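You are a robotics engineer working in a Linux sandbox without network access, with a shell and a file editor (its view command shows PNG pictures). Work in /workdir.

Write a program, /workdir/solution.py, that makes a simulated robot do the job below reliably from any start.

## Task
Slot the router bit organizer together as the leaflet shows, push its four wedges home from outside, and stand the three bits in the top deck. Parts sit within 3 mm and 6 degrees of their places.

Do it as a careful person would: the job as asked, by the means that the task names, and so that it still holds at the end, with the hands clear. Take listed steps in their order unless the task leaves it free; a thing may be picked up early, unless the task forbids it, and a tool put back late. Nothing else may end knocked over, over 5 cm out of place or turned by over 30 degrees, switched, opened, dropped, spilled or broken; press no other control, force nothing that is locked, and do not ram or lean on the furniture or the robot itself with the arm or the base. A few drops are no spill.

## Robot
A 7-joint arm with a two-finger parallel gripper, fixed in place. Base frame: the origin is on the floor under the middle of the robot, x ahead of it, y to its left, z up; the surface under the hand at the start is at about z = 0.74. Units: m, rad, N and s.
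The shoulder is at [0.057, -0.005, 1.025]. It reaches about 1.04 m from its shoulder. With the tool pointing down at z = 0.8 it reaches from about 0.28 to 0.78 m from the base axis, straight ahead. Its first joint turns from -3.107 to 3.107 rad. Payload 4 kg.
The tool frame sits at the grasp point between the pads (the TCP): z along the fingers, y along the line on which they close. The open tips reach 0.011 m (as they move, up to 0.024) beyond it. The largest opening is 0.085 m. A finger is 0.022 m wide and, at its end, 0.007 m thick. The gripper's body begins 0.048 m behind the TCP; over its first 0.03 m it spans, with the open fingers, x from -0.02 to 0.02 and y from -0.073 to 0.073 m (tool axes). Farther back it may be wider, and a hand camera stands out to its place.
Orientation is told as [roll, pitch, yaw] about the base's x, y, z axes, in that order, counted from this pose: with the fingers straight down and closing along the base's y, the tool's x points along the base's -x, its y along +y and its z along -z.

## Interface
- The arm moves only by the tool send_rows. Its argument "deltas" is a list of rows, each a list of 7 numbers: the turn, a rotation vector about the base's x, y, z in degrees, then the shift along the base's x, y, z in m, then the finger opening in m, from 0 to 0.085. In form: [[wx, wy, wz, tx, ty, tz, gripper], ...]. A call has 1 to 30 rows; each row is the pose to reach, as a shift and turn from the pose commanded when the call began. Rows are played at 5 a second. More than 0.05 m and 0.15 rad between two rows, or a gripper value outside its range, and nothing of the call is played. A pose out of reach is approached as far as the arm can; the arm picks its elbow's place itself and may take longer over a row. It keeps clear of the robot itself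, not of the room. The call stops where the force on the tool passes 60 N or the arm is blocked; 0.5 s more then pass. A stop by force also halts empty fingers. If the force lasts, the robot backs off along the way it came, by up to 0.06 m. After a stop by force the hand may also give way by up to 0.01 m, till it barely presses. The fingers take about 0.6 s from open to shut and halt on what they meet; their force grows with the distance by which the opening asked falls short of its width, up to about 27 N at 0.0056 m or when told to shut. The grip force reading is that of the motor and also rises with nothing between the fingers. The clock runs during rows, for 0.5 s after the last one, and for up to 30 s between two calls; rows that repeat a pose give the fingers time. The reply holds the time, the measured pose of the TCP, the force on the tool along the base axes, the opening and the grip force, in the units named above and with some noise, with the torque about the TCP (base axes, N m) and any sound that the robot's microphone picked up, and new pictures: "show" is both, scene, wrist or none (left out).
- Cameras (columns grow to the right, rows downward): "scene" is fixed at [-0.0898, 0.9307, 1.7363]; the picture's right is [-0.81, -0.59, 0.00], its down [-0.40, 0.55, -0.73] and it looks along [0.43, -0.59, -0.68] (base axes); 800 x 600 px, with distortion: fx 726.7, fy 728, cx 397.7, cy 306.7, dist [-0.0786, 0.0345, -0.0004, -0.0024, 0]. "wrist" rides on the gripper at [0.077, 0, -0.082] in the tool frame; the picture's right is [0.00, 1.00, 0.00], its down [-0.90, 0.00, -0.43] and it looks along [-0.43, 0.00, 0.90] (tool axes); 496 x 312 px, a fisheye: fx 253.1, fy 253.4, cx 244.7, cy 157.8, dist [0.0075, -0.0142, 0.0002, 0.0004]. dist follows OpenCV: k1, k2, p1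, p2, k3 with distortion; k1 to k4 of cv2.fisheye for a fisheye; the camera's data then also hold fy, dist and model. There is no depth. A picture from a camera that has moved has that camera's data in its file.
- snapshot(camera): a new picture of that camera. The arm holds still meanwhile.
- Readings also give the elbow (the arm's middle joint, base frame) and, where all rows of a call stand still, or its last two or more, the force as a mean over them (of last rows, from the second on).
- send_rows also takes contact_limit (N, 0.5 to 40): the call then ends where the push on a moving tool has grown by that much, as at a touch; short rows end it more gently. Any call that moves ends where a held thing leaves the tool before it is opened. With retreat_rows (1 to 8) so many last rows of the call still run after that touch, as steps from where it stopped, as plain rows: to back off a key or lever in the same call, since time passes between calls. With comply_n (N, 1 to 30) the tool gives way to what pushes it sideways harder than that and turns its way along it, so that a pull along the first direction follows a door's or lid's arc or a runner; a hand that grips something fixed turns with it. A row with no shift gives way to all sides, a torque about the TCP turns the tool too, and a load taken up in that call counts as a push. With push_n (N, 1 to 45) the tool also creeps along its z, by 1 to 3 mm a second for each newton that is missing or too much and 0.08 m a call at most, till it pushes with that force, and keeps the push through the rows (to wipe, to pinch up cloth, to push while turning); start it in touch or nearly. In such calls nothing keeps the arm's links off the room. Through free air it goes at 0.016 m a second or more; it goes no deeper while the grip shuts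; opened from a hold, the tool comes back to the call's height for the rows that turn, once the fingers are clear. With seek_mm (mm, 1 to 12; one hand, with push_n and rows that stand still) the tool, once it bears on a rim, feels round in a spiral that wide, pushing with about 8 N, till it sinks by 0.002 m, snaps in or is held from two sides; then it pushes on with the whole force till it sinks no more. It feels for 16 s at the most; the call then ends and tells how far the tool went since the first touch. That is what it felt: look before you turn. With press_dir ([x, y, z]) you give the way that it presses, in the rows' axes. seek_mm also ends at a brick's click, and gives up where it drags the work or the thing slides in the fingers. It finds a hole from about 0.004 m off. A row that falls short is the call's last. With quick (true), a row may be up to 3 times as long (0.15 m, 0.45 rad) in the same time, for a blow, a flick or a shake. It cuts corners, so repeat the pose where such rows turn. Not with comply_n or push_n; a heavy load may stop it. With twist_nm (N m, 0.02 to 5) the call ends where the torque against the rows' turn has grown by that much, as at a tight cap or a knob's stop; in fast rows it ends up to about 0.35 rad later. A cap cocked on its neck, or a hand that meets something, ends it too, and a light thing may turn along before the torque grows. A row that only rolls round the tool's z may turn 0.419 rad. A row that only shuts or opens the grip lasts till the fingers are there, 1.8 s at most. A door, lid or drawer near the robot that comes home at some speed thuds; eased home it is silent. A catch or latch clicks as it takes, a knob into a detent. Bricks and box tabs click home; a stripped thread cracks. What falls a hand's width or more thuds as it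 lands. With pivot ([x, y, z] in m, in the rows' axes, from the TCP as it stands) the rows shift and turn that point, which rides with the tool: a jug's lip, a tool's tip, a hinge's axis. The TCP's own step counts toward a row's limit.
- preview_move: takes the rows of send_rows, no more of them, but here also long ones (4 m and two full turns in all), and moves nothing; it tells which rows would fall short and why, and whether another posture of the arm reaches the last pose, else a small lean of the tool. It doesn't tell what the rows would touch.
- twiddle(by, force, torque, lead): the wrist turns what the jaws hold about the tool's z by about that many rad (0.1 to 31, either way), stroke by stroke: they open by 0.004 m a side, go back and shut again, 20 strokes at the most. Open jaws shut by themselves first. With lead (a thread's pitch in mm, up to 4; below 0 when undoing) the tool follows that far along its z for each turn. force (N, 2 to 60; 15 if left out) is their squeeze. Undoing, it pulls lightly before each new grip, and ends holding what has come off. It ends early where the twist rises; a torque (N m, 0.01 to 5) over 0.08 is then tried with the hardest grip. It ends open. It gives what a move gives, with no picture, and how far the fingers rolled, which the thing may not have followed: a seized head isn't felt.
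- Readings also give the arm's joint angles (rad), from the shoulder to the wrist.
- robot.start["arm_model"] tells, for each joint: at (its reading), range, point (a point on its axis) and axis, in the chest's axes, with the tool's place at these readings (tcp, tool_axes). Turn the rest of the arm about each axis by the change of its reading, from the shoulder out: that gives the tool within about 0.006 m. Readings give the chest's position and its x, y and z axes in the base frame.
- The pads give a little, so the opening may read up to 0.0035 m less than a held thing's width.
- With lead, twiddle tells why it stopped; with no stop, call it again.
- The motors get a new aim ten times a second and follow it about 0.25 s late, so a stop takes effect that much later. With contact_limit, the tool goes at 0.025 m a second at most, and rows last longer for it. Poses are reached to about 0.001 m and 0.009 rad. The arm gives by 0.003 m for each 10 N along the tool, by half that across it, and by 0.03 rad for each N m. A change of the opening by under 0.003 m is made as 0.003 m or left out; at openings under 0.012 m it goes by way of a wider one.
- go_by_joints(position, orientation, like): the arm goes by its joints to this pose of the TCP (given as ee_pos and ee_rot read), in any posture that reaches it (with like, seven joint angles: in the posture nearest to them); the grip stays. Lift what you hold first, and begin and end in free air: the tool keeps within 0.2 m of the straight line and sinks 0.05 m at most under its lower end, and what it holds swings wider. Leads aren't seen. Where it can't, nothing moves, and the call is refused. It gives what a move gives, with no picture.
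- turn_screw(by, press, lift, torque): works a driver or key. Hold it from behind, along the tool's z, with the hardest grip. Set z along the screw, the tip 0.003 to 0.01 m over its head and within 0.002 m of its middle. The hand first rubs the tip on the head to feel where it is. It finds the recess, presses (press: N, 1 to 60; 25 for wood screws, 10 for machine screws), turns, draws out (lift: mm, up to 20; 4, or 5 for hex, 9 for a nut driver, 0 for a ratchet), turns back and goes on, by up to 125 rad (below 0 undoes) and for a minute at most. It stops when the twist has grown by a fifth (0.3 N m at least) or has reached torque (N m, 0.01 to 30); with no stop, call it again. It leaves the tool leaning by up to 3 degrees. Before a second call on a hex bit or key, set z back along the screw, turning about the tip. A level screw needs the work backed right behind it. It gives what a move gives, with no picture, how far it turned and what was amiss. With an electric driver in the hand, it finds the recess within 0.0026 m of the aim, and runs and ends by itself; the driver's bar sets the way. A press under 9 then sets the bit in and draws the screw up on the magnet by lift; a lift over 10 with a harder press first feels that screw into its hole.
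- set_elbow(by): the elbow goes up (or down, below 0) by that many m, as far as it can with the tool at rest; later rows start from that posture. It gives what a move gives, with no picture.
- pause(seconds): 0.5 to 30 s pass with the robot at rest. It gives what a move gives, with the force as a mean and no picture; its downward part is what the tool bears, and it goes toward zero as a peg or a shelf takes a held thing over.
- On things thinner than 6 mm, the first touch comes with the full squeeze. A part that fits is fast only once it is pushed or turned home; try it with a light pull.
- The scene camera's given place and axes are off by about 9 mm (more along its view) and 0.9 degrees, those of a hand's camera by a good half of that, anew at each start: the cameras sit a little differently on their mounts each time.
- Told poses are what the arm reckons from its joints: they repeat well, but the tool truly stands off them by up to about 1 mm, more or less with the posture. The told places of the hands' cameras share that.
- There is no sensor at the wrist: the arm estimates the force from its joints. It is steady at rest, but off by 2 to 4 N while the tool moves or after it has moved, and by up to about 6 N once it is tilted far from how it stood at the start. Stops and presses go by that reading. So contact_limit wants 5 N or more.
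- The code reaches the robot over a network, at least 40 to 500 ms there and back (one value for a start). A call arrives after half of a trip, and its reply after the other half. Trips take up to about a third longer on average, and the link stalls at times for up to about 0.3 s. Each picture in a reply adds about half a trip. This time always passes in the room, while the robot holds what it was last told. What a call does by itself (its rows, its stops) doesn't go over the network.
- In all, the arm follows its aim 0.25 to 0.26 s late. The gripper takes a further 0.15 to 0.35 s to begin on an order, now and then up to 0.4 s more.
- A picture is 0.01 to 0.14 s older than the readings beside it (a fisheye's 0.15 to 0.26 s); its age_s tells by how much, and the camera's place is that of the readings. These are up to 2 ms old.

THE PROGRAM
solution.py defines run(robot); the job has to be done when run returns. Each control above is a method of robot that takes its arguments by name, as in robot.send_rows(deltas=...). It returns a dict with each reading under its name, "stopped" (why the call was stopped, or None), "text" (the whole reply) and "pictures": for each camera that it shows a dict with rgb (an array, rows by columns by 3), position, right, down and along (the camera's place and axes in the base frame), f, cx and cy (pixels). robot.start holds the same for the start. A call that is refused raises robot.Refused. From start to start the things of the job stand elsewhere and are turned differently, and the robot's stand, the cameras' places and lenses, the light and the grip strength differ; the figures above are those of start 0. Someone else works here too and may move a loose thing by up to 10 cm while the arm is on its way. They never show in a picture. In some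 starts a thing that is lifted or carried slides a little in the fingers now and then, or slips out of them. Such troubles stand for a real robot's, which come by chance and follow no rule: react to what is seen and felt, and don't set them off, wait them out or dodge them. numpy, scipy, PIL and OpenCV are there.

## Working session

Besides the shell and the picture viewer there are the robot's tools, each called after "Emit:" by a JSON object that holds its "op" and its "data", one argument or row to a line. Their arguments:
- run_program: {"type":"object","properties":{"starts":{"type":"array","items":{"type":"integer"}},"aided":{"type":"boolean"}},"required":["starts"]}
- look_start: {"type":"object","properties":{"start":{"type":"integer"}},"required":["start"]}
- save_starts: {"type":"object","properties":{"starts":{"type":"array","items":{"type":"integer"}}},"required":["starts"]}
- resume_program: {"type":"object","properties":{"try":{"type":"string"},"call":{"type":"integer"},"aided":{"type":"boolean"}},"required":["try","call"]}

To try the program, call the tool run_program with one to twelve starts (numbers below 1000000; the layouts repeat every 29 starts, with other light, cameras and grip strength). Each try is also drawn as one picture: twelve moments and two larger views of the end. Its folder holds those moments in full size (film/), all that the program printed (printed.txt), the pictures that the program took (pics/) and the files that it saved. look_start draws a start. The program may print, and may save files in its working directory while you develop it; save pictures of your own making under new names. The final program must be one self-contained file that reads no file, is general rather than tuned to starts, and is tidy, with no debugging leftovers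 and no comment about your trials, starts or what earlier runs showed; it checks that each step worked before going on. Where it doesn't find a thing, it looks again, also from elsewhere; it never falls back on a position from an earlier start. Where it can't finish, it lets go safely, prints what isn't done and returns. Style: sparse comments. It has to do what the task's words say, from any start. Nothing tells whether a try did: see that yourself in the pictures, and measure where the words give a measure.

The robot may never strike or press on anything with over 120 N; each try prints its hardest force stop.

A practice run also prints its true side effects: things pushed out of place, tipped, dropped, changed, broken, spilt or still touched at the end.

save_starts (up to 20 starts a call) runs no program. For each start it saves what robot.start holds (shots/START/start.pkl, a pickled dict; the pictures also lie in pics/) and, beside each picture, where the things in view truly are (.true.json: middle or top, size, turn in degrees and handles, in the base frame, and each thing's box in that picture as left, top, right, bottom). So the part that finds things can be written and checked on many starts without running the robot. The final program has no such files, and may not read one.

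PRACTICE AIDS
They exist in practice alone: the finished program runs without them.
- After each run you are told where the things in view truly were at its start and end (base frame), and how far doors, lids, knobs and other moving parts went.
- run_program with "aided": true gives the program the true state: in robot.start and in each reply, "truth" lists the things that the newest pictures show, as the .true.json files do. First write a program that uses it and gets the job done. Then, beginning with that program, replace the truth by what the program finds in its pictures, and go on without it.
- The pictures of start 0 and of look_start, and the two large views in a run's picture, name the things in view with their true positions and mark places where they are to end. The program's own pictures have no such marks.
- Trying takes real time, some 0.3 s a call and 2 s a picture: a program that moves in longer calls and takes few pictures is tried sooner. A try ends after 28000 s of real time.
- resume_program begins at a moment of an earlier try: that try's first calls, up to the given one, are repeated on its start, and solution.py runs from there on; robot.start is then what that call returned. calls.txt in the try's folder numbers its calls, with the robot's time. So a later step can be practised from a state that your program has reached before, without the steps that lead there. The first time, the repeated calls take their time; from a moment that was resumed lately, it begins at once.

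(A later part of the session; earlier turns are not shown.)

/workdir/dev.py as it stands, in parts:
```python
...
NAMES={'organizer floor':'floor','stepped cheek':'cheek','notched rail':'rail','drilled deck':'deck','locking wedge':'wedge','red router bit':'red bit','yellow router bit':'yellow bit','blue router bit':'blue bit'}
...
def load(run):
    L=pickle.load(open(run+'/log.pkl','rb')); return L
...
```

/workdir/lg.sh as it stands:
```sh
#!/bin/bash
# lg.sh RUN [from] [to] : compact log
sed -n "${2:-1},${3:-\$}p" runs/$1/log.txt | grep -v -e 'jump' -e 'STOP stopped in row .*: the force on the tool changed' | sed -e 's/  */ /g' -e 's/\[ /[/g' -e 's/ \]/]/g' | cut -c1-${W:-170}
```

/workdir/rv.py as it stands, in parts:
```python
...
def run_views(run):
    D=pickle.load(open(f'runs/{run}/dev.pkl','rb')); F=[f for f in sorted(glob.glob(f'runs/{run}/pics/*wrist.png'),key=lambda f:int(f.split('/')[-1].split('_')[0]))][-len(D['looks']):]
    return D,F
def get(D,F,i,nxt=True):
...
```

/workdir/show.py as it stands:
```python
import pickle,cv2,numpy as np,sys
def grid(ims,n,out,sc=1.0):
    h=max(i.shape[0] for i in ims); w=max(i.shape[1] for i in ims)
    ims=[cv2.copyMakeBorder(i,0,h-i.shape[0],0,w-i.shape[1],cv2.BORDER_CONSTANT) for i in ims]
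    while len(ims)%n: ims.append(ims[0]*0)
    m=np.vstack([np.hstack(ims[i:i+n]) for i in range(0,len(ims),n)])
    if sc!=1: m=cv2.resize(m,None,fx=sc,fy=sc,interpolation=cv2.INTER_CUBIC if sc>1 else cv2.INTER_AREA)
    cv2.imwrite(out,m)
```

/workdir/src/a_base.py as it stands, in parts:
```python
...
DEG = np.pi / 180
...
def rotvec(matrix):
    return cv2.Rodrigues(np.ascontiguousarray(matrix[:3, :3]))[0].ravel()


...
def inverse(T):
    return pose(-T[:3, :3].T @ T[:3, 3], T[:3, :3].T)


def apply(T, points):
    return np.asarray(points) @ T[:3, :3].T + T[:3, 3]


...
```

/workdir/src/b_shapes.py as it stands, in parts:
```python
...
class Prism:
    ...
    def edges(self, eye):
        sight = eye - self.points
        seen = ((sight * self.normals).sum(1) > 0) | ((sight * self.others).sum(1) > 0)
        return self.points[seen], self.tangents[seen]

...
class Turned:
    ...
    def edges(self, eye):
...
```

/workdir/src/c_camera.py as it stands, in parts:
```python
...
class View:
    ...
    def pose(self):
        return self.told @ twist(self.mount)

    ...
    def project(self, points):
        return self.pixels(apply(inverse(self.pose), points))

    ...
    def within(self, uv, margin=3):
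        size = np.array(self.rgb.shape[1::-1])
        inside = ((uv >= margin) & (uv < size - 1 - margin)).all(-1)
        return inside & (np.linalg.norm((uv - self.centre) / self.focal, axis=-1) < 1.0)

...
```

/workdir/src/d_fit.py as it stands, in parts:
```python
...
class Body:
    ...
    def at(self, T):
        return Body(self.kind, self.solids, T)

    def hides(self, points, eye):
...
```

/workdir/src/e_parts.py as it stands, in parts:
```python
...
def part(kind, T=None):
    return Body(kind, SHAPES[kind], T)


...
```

```bash
cd /workdir; ./lg.sh 011_start0 | grep -e push -e seen -e FILL -e False -e STOP| cut -c1-130; ./lg.sh 011_start0 | tail -12
```

```text
42 c24 p9 FILL 0 ['left cheek', 'right cheek']
88 c42 p15 push short 1.39 off [0.55 -0.04 1.39] rot [0.06 -0.23 -0.1] F [0.4 -0.2 9.2]
88 c43 p16 seen short 1.29 F [0.4 -0.2 9.2]
92 c46 p17 FILL 1 ['right cheek']
118 c62 p23 push short 1.25 off [0.16 0.21 1.25] rot [-0. 0.14 0.] F [-1.3 -1.9 8.9]
118 c63 p24 seen short 1.16 F [-1.3 -1.9 8.9]
122 c66 p25 FILL 2 ['rail']
149 c82 p31 push short 17.98 off [0.33 0.14 17.98] rot [0.09 -0.11 0.07] F [0. -0.1 1.7]
158 c84 p31 push short 0.18 off [-0.29 -0.18 0.18] rot [-0.02 -0.11 0.06] F [0.1 1. 7.2]
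158 c85 p32 seen short -0.78 F [0.1 1. 7.2]
162 c88 p33 FILL 3 ['lower deck']
193 c106 p39 push short -0.1 off [0.28 0.17 -0.1] rot [0.12 0.11 0.01] F [-0.9 0.5 6.3]
193 c107 p40 seen short -0.37 F [-0.9 0.5 6.3]
197 c110 p41 FILL 4 ['top deck']
224 c126 p47 push short 30.21 off [0.63 -0.42 30.21] rot [0.25 0.56 0.] F [-0.2 0.2 1.5]
232 c128 p47 push short 30.21 off [0.8 0.07 30.21] rot [0.19 0.33 0.01] F [1.7 1.2 -0.3]
241 c130 p47 push short 19.61 off [1.31 0.16 19.61] rot [-0.21 -0.07 0.41] F [1.3 1.1 -2.5]
249 c132 p47 push short 18.71 off [0.86 0.53 18.71] rot [-0.21 -0.07 0.01] F [-1.4 0.4 0.4]
258 c134 p47 push short -0.29 off [0.28 0.43 -0.29] rot [-0.33 0.44 0.01] F [-0.4 0.4 7.2]
258 c135 p48 seen short 0.0 F [-0.4 0.4 7.2]
262 c138 p49 FILL 5 ['lower wedge of the left cheek', 'lower wedge of the right cheek']
274 c146 p52 confirm False [0. 0. 0. 0. 0. 0.] z 739.6 [0.85]
276 c148 p52 took False opening 29.6
276 c148 p52 FILL 6 ['lower wedge of the left cheek', 'lower wedge of the right cheek']
301 c164 p58 push short -2.42 off [2.42 -0.27 -0.79] rot [0.16 0.03 0.09] F [-3.7 0.5 1.2]
301 c165 p59 seen short 0.1 F [-3.7 0.5 1.2]
305 c168 p60 FILL 7 ['lower wedge of the right cheek']
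332 c184 p66 push short -3.0 off [-3. -0.38 1.25] rot [-0.24 0.28 -0.17] F [3.1 -0.9 4.8]
332 c185 p67 seen short -2.17 F [3.1 -0.9 4.8]
336 c188 p68 FILL 8 ['top wedge of the left cheek', 'top wedge of the right cheek']
362 c205 p75 track False [0. 0. 0. 0. 0. 0.] [0.41] [-0.04 0.42 0.01 -0.02 -0.04 0.09] [0.41]
343 c192 p70 confirm True [-0.19 -0.06 -0.09 -0.57 0.52 -0.13] z 739.5 [0.8]
348 c196 p71 conf s [0.61 0.71 0.58 0.9] F [0.2 1.8 2.1]
348 c196 p71 confirm True [0.05 -0.12 0.45 0.1 0.21 0.03] z 739.8 [0.81]
350 c198 p72 inhand d [-0.39 0.55 -0.03 -0.03 0.55 0.31] s [0.58 0.48 -0.1 0.09 0.09] F [0. 2. 2.]
352 c199 p72 took True opening 11.6
358 c201 p73 inhand d [1.32 0.37 -0.41 -0.02 -1.79 0.15] s [0.58 0.29 0.22 0.19 0.19] F [-0.6 2.1 2.4]
358 c201 p73 track True [-2.01 -0.81 -0.71 0. 0.26 0.39] [0.75] [-0.17 0.27 0. -0.02 -0.01 -0.1] [0.88]
360 c203 p74 inhand d [-0.05 0.13 0.46 0.02 0.06 0.29] s [0.58 0.48 0.06 0.19 0.06] F [3.6 1. 6.7]
360 c203 p74 track True [-1.3 -0.32 0.11 0.15 -0.08 0.35] [0.81] [-0.04 0.42 0.01 -0.02 -0.04 0.09] [0.88]
362 c205 p75 inhand d [-0.06 -0.08 0.72 0.05 -0.75 0.16] s [0.51 0.34 -0.03 -0.03 0.07] F [0.1 0.9 0.]
362 c205 p75 track False [0. 0. 0. 0. 0. 0.] [0.41] [-0.04 0.42 0.01 -0.02 -0.04 0.09] [0.41]
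362 c205 p75 END real 443 cpu 32
```

```bash
cd /workdir; python rv.py 011_start0 "[57,58,65,66,72,73,74]" 3 1.25;  ./lg.sh 011_start0 | grep -e 'p5[6-9]' -e 'p6[4-7]' -e ' take w'| cut -c1-150; python - <<'E'
import pickle,numpy as np
D=pickle.load(open('/workdir/runs/011_start0/dev.pkl','rb'))
for i in (56,57,58,64,65,66,71,72,73,74):
    l=D['looks'][i]
    if not l['held']: continue
    T=l['hand']@np.array(D['looks'][min(i+1,74)]['held'][1] if D['looks'][min(i+1,74)]['held'] else l['held'][1]); c=T@[0,0,.01,1]
    print(i+1,(c[:3]*1e3).round(1),[ (t['centre'],t['yaw'],t['tilt'],t['foot_top_z']) for t in l['truth'] if ('wedge' in t['name'] and np.linalg.norm(t['centre']-c[:3])<.02) or 'floor' in t['name']])
E
```

```text
262 c138 p49 take wedge [575. -138. 750.] cost 0.2 lean 1 open 30/24 seat [17.5 0. 27.] -> lower wedge of the left cheek
276 c148 p52 take wedge [575. -138. 750.] cost 0.2 lean 1 open 30/24 seat [17.5 0. 27.] -> lower wedge of the left cheek
288 c158 p56 inhand d [-0.82 -0.25 1.17 0.04 -0.24 -0.02] s [0.68 0.63 -0.1 0.17 0.17] F [-0.3 0.9 1.4]
290 c159 p56 took True opening 11.6
295 c161 p57 inhand d [-0.46 -0.12 0.41 -0.03 0.02 0.05] s [0.63 0.51 0.12 -0.1 -0.1] F [1. 0.7 1.5]
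295 c161 p57 track True [-1.37 0.27 -0.38 -0.3 -0.2 0.32] [0.8] [0.08 0.18 0.03 0.01 -0.01 0.13] [0.6]
297 c163 p58 inhand d [-0.12 0.16 0.52 -0.06 0.14 0.08] s [0.51 0.41 0.22 0.23 -0.1] F [-0.7 1.3 1.5]
297 c163 p58 track True [-0.31 -0.29 -0.08 0.06 0.06 -0.13] [0.79] [0.05 0.14 -0.1 -0.01 0.04 0.03] [0.64]
301 c164 p58 push short -2.42 off [2.42 -0.27 -0.79] rot [0.16 0.03 0.09] F [-3.7 0.5 1.2]
301 c165 p59 inhand d [0.26 -0.22 -0.43 0.01 0.14 -0.02] s [0.37 0.17 0.12 0.09 0.07] F [-3.7 0.5 1.2]
301 c165 p59 track True [2.62 0.17 0.96 0.1 0.09 0.13] [0.61] [0.02 0.28 0.02 -0.01 0. 0.07] [0.45]
301 c165 p59 seen short 0.1 F [-3.7 0.5 1.2]
305 c168 p60 take wedge [586. -276. 750.] cost 0.2 lean 1 open 30/24 seat [17.5 0. 27.] -> lower wedge of the right cheek
320 c178 p64 inhand d [-0.25 0.54 0.16 -0.05 0.7 0.23] s [0.55 0.48 0.09 0.09 0.09] F [0.4 0.2 1.6]
321 c179 p64 took True opening 11.6
326 c181 p65 inhand d [0.65 0.37 -0.17 -0.01 -1.34 0.19] s [0.58 0.47 0.13 0.13 0.13] F [1.1 1.3 0.8]
326 c181 p65 track True [0.21 -0.03 0.35 -0.07 -0.03 0.26] [0.84] [0.12 0.29 0.03 0. -0.03 -0.11] [0.73]
328 c183 p66 inhand d [0.18 0.14 -0.13 0.04 0.56 0.15] s [0.58 0.48 -0. 0.13 0.12] F [0.7 0.4 3.1]
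328 c183 p66 track True [-0.34 0.16 0.08 0.05 -0.01 -0.01] [0.83] [-0.06 0.51 -0.01 -0.04 0.01 0.01] [0.6]
332 c184 p66 push short -3.0 off [-3. -0.38 1.25] rot [-0.24 0.28 -0.17] F [3.1 -0.9 4.8]
332 c185 p67 inhand d [-0.39 -0.03 -0.2 0.06 0.79 0.18] s [0.55 0.1 0.35 -0.03 0.22] F [3.1 -0.9 4.8]
332 c185 p67 track True [-0.33 0.17 0.01 -0.15 0.16 0.03] [0.61] [-0.45 0.36 0.02 0.01 -0.02 -0.1] [0.55]
332 c185 p67 seen short -2.17 F [3.1 -0.9 4.8]
336 c188 p68 take wedge [678. 125. 750.] cost 0.2 lean 2 open 30/24 seat [17.5 0. 27.] -> top wedge of the right cheek
57 [418.3 217.7 832.4] [([0.526, 0.263, 0.748], 9.0, 0, [0.742, 0.754]), ([0.42, 0.218, 0.835], -172.0, 1, [0.825, 0.846])]
58 [425.5 219.2 811.9] [([0.526, 0.263, 0.748], 9.0, 0, [0.742, 0.754]), ([0.427, 0.219, 0.815], -171.0, 1, [0.804, 0.825])]
59 [457.6 223.7 811.3] [([0.526, 0.263, 0.748], 9.0, 0, [0.742, 0.754]), ([0.459, 0.224, 0.814], -171.0, 1, [0.804, 0.825])]
65 [645.3 252.7 832.3] [([0.526, 0.263, 0.748], 9.0, 0, [0.742, 0.754]), ([0.645, 0.253, 0.832], 9.0, 0, [0.822, 0.842])]
66 [637.1 252.6 813. ] [([0.526, 0.263, 0.748], 9.0, 0, [0.742, 0.754]), ([0.637, 0.253, 0.812], 9.0, 1, [0.802, 0.823])]
67 [603.6 247.  813.1] [([0.526, 0.263, 0.748], 9.0, 0, [0.742, 0.754]), ([0.603, 0.248, 0.813], 9.0, 1, [0.802, 0.823])]
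72 [678.  124.5 750.6] [([0.526, 0.263, 0.748], 9.0, 0, [0.742, 0.754]), ([0.678, 0.124, 0.75], -113.0, 1, [0.74, 0.76])]
73 [635.5 312.5 866.9] [([0.526, 0.263, 0.748], 9.0, 0, [0.742, 0.754]), ([0.635, 0.313, 0.865], 10.0, 0, [0.855, 0.875])]
74 [623.5 310.2 846.9] [([0.526, 0.263, 0.748], 9.0, 0, [0.742, 0.754]), ([0.623, 0.311, 0.846], 10.0, 0, [0.836, 0.856])]
75 [621.1 309.7 844.8] [([0.526, 0.263, 0.748], 9.0, 0, [0.742, 0.754]), ([0.622, 0.31, 0.846], 10.0, 4, [0.835, 0.858])]
```

View /workdir/v/a.jpg

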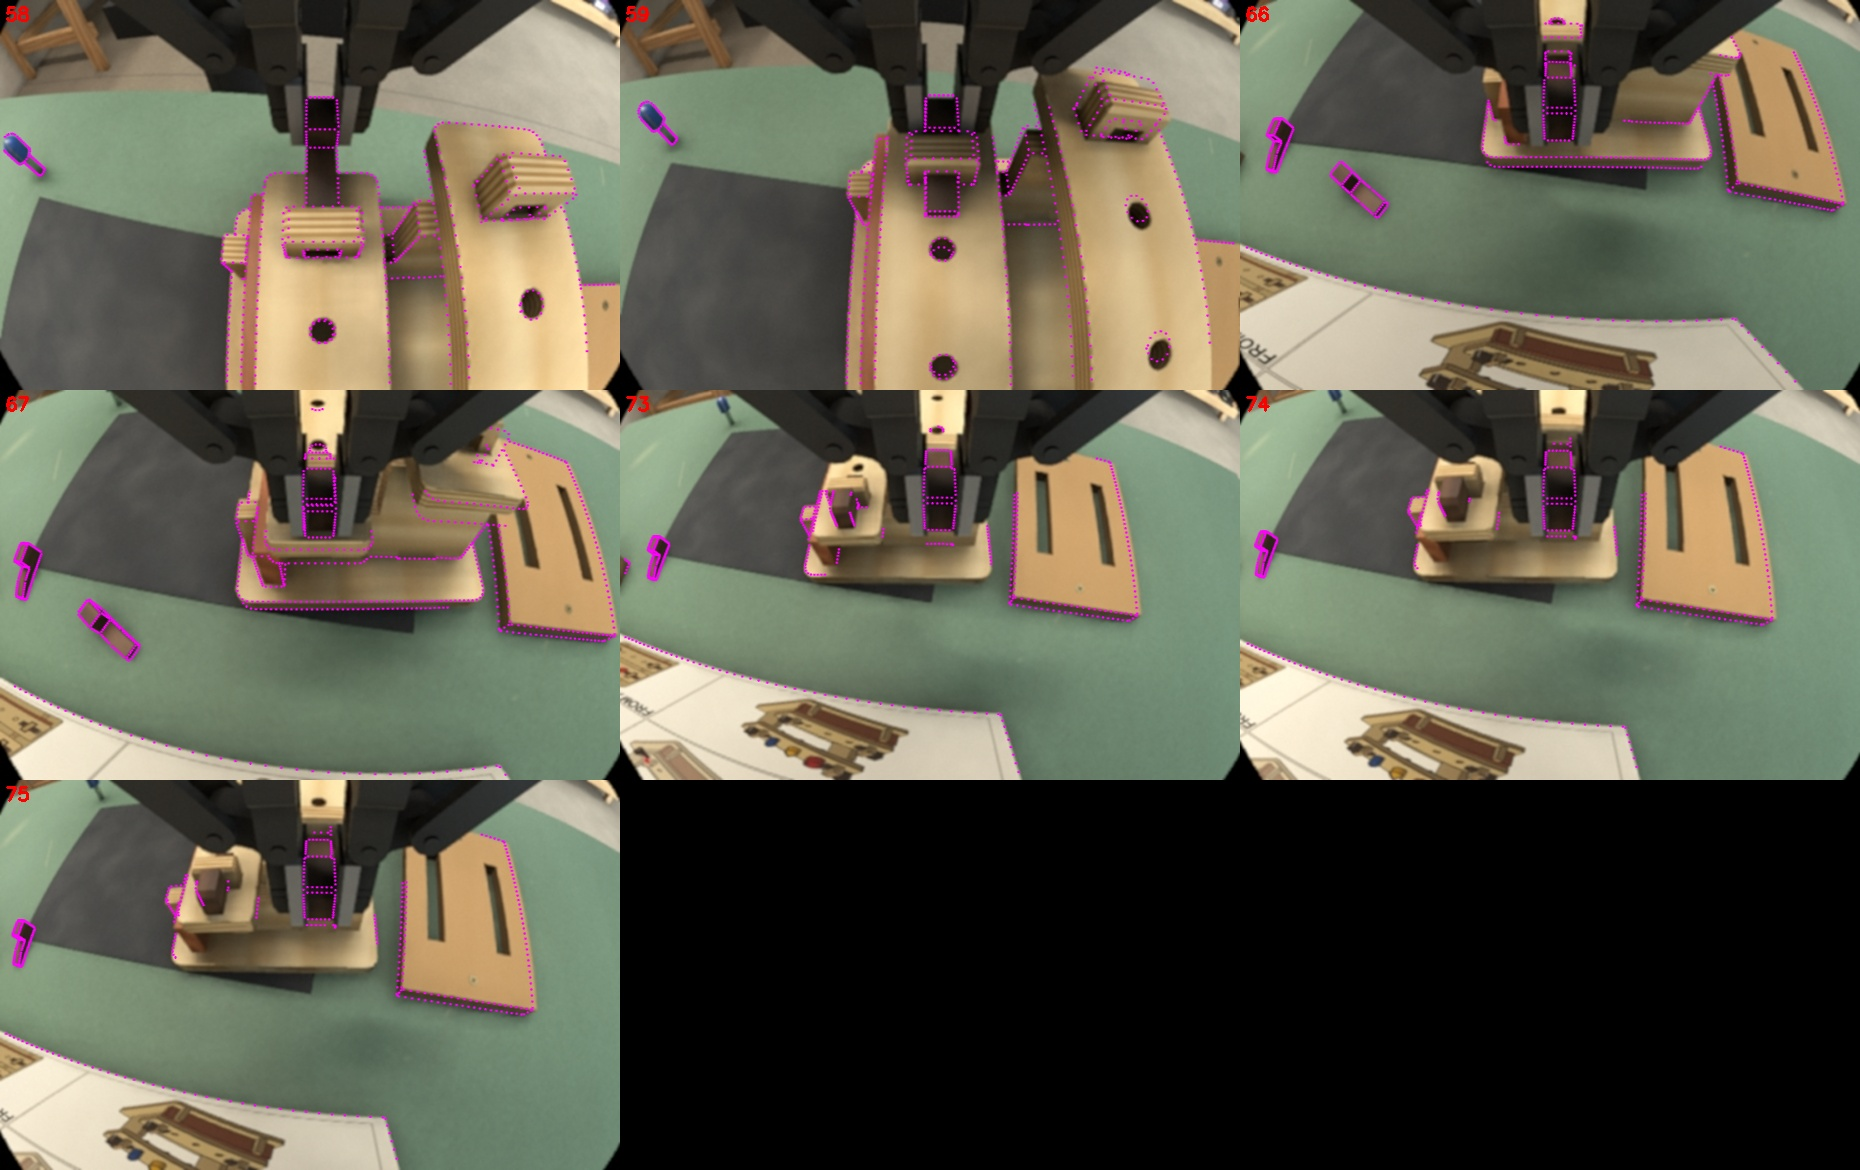

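```bash
cd /workdir; python - <<'E'
from rv import *
D,F=run_views('011_start0'); v,a,b,c,d=get(D,F,72)
fl=a[0]; eye=v.pose[:3,3]; print(eye)
P,t=fl.solids[0].edges(apply(inverse(fl.pose),eye)); W=apply(fl.pose,P); ok=v.within(v.project(W))&(P[:,0]>.1)
for o in a+b+c+d+v.covers: print(o.kind,o.hides(W[ok],eye).sum(),end='; ')
print(ok.sum()); print(c[-1].pose)
E
./lg.sh 011_start3 | grep -e push -e seen -e FILL -e False -e STOP| cut -c1-130; grep inhand runs/011_start3/log.txt | cut -c1-110 | awk '{$1=$1};1' | awk 'NR%3==0'
```

```text
[0.7328 0.3259 0.9666]
floor 93; cheek 0; cheek 0; rail 0; deck 0; deck 0; wedge 0; wedge 0; red bit 0; yellow bit 0; blue bit 0; wedge 0; rack 0; block 0; leaflet 0; wedge 0; hand 0; 101
[[ 0.07    0.9975  0.0017  0.8314]
 [-0.9975  0.07   -0.0023  0.1688]
 [-0.0024 -0.0015  1.      0.7419]
 [ 0.      0.      0.      1.    ]]
45 c24 p9 FILL 0 ['left cheek', 'right cheek']
104 c43 p15 push short 0.39 off [-0.23 -0.22 0.39] rot [0.16 -0.06 -0.21] F [-2.4 -1.2 6.4]
104 c44 p16 seen short 0.39 F [-2.4 -1.2 6.4]
108 c47 p17 FILL 1 ['left cheek']
136 c63 p23 push short 0.34 off [-0.25 0.14 0.34] rot [-0.13 -0.18 -0.31] F [-3.2 -0.4 4.8]
136 c64 p24 seen short 0.48 F [-3.2 -0.4 4.8]
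140 c67 p25 FILL 2 ['rail']
175 c85 p31 push short 5.97 off [-1.32 -0.21 5.97] rot [-0.17 0.06 0.11] F [-1.8 -1.4 0.6]
175 c86 p32 seen short 5.42 F [-1.8 -1.4 0.6]
186 c93 p35 push short 5.34 off [-1.36 0.12 5.34] rot [0.3 0.14 0.2] F [-1. -0.7 0.]
186 c94 p36 seen short 5.32 F [-1. -0.7 0.]
194 c99 p38 push short 21.87 off [-0.61 0.48 21.87] rot [-0.22 0.15 0.17] F [-3.1 -2.7 0.1]
204 c101 p38 push short -2.21 off [-0.51 -0.09 -2.21] rot [-0.22 -0.25 0.06] F [-3.7 -1.7 4.7]
204 c102 p39 seen short -2.11 F [-3.7 -1.7 4.7]
208 c105 p40 FILL 3 ['lower deck']
240 c121 p46 push short -0.25 off [-0.25 -0.01 -0.25] rot [0.07 -0.16 -0.18] F [-4.3 -1.5 6.1]
240 c122 p47 seen short -0.16 F [-4.3 -1.5 6.1]
244 c125 p48 FILL 4 ['top deck']
276 c141 p54 push short 0.06 off [-0.46 -0.23 0.06] rot [0.1 0.1 -0.02] F [-4.8 -0.3 2.]
276 c142 p55 seen short 0.19 F [-4.8 -0.3 2.]
280 c145 p56 FILL 5 ['lower wedge of the left cheek', 'lower wedge of the right cheek']
310 c164 p64 track False [0. 0. 0. 0. 0. 0.] [0.2] [-0.13 0.09 -0.02 0. -0.01 -0.09] [0.2]
101 c42 p15 inhand d [ 0.11 -0.09 -0.21 -0.09 -0.12 -0.03] s [0.62 0.32 0.32 0.12 0.06] F [-2.4 -0.5 -0.2]
130 c60 p22 inhand d [-0.09 -0.12 0.05 -0.01 -0.02 -0.02] s [0.72 0.36 0.31 0.15 0.07] F [-2.2 0.3 -0.5]
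162 c79 p29 inhand d [-0.8 0.18 2.6 -0. 0.63 0.13] s [0.67 0.46 0.68 0.03 0.24] F [-2. -0.7 0.4]
175 c86 p32 inhand d [ 1.36 0.26 1.01 -0. -1.05 -0.23] s [0.75 0.62 0.6 0.56 0.33] F [-1.8 -1.4 0.6]
181 c92 p35 inhand d [ 0.09 -0.02 -0.98 -0. -0.65 0.02] s [0.8 0.7 0.7 0.66 0.47] F [-2.3 -1.2 1.2]
190 c98 p38 inhand d [ 0.42 0.17 -0.45 -0. -0.86 0.03] s [0.8 0.7 0.7 0.66 0.42] F [-2.4 -1. -1.6]
233 c118 p45 inhand d [-0.75 0.08 -0.49 -0.03 0.05 -0.02] s [ 0.83 0.64 0.2 0.07 -0.02] F [-2.6 -1.
261 c135 p52 inhand d [-0.18 0.11 0.16 -0.01 -0.14 -0.11] s [ 0.93 0.83 0.11 0.04 -0.03] F [-1.9 -3.
276 c142 p55 inhand d [-0.01 0.01 -0.32 -0.03 0.17 0.01] s [ 0.62 0.27 0.18 -0.06 -0.05] F [-4.8 -0.3
306 c160 p62 inhand d [-0.64 -0.13 0.6 0.06 1.26 0.11] s [ 0.47 0.41 0.13 -0. 0.13] F [-1.4 0.9
```

```bash
cd /workdir; cat > held.py <<'E'
from dev import *
D=pickle.load(open(f'runs/{sys.argv[1]}/dev.pkl','rb')); L=D['looks']; first=None
for i,l in enumerate(L):
    if not l['held']: first=None; continue
    if len(sys.argv)>2 and l['held'][0]!=sys.argv[2]: continue
    if first is None: first=np.array(l['held'][1])
    n=L[min(i+1,len(L)-1)]; now=np.array((n['held'] or l['held'])[1]); b=part(l['held'][0],l['hand']@first); e=b.at(l['hand']@now)
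    ts=[t for t in l['truth'] if NAMES.get(t['name'])==b.kind and np.linalg.norm(t['centre']-b.middle)<.04]
    if ts: print(i+1,b.kind,'true-first(tool)',((ts[0]['centre']-b.middle)@l['hand'][:3,:3]*1e3).round(1),'est-first',((e.middle-b.middle)@l['hand'][:3,:3]*1e3).round(1),'ry %.1f'%(rotvec(now@inverse(first))[1]/DEG),'tilt',ts[0]['tilt'],'h %.0f'%(np.ptp(ts[0]['foot_top_z'])*1e3))
E
python held.py 011_start3 rail; python held.py 011_start3 deck | head -12;  python rv.py 011_start3 "[27,28,31,37]" 2 1.3
```

```text
29 rail true-first(tool) [-0.3  0.5 -0.1] est-first [-0.6  0.1  2.9] ry 0.6 tilt 0 h 35
30 rail true-first(tool) [-0.7  0.1  0.7] est-first [-0.6  0.1  2.3] ry 0.8 tilt 0 h 37
31 rail true-first(tool) [-0.5  0.9  0.4] est-first [-0.6  0.1  1.7] ry 1.0 tilt 0 h 37
32 rail true-first(tool) [-0.3  0.2 -2.3] est-first [0.5 0.5 2.2] ry -0.1 tilt 6 h 57
33 rail true-first(tool) [-0.6  1.  -2.8] est-first [0.1 0.3 1.5] ry -1.4 tilt 6 h 56
34 rail true-first(tool) [-0.4 -0.2 -2.3] est-first [-0.1 -0.   0.3] ry -2.7 tilt 4 h 49
35 rail true-first(tool) [ 0.   0.8 -3.1] est-first [-0.1 -0.  -0.4] ry -3.1 tilt 3 h 44
36 rail true-first(tool) [ 0.3  0.4 -4.9] est-first [ 0.1  0.1 -0.6] ry -3.6 tilt 6 h 57
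37 rail true-first(tool) [-0.   0.2 -5.3] est-first [ 0.  0. -1.] ry -4.9 tilt 6 h 58
38 rail true-first(tool) [ 0.3  0.3 -4.9] est-first [ 0.1  0.1 -1.5] ry -5.4 tilt 5 h 51
39 rail true-first(tool) [-0.5  0.1 -4.7] est-first [ 0.1  0.1 -1.5] ry -5.4 tilt 1 h 39
44 deck true-first(tool) [-0.4  0.5 -0.6] est-first [-0.2  0.1 -0.2] ry -0.1 tilt 0 h 12
45 deck true-first(tool) [-1.1  0.6 -0.4] est-first [-0.7  0.2 -0.4] ry -0.1 tilt 0 h 13
46 deck true-first(tool) [-0.4  0.  -1.2] est-first [-0.8  0.1 -0.4] ry -0.1 tilt 0 h 12
47 deck true-first(tool) [-0.4  1.  -0.8] est-first [-0.8  0.1 -0.4] ry -0.1 tilt 0 h 12
52 deck true-first(tool) [-0.3  0.6 -0.1] est-first [-0.1  0.1  0.1] ry -0.1 tilt 0 h 12
53 deck true-first(tool) [-0.8 -0.1  0.3] est-first [-0.3  0.1  0.2] ry -0.1 tilt 0 h 13
54 deck true-first(tool) [-0.1  0.3 -0.4] est-first [-0.4  0.2  0.4] ry -0.1 tilt 0 h 12
55 deck true-first(tool) [-1.   0.7  0.2] est-first [-0.4  0.2  0.4] ry -0.1 tilt 0 h 12
```

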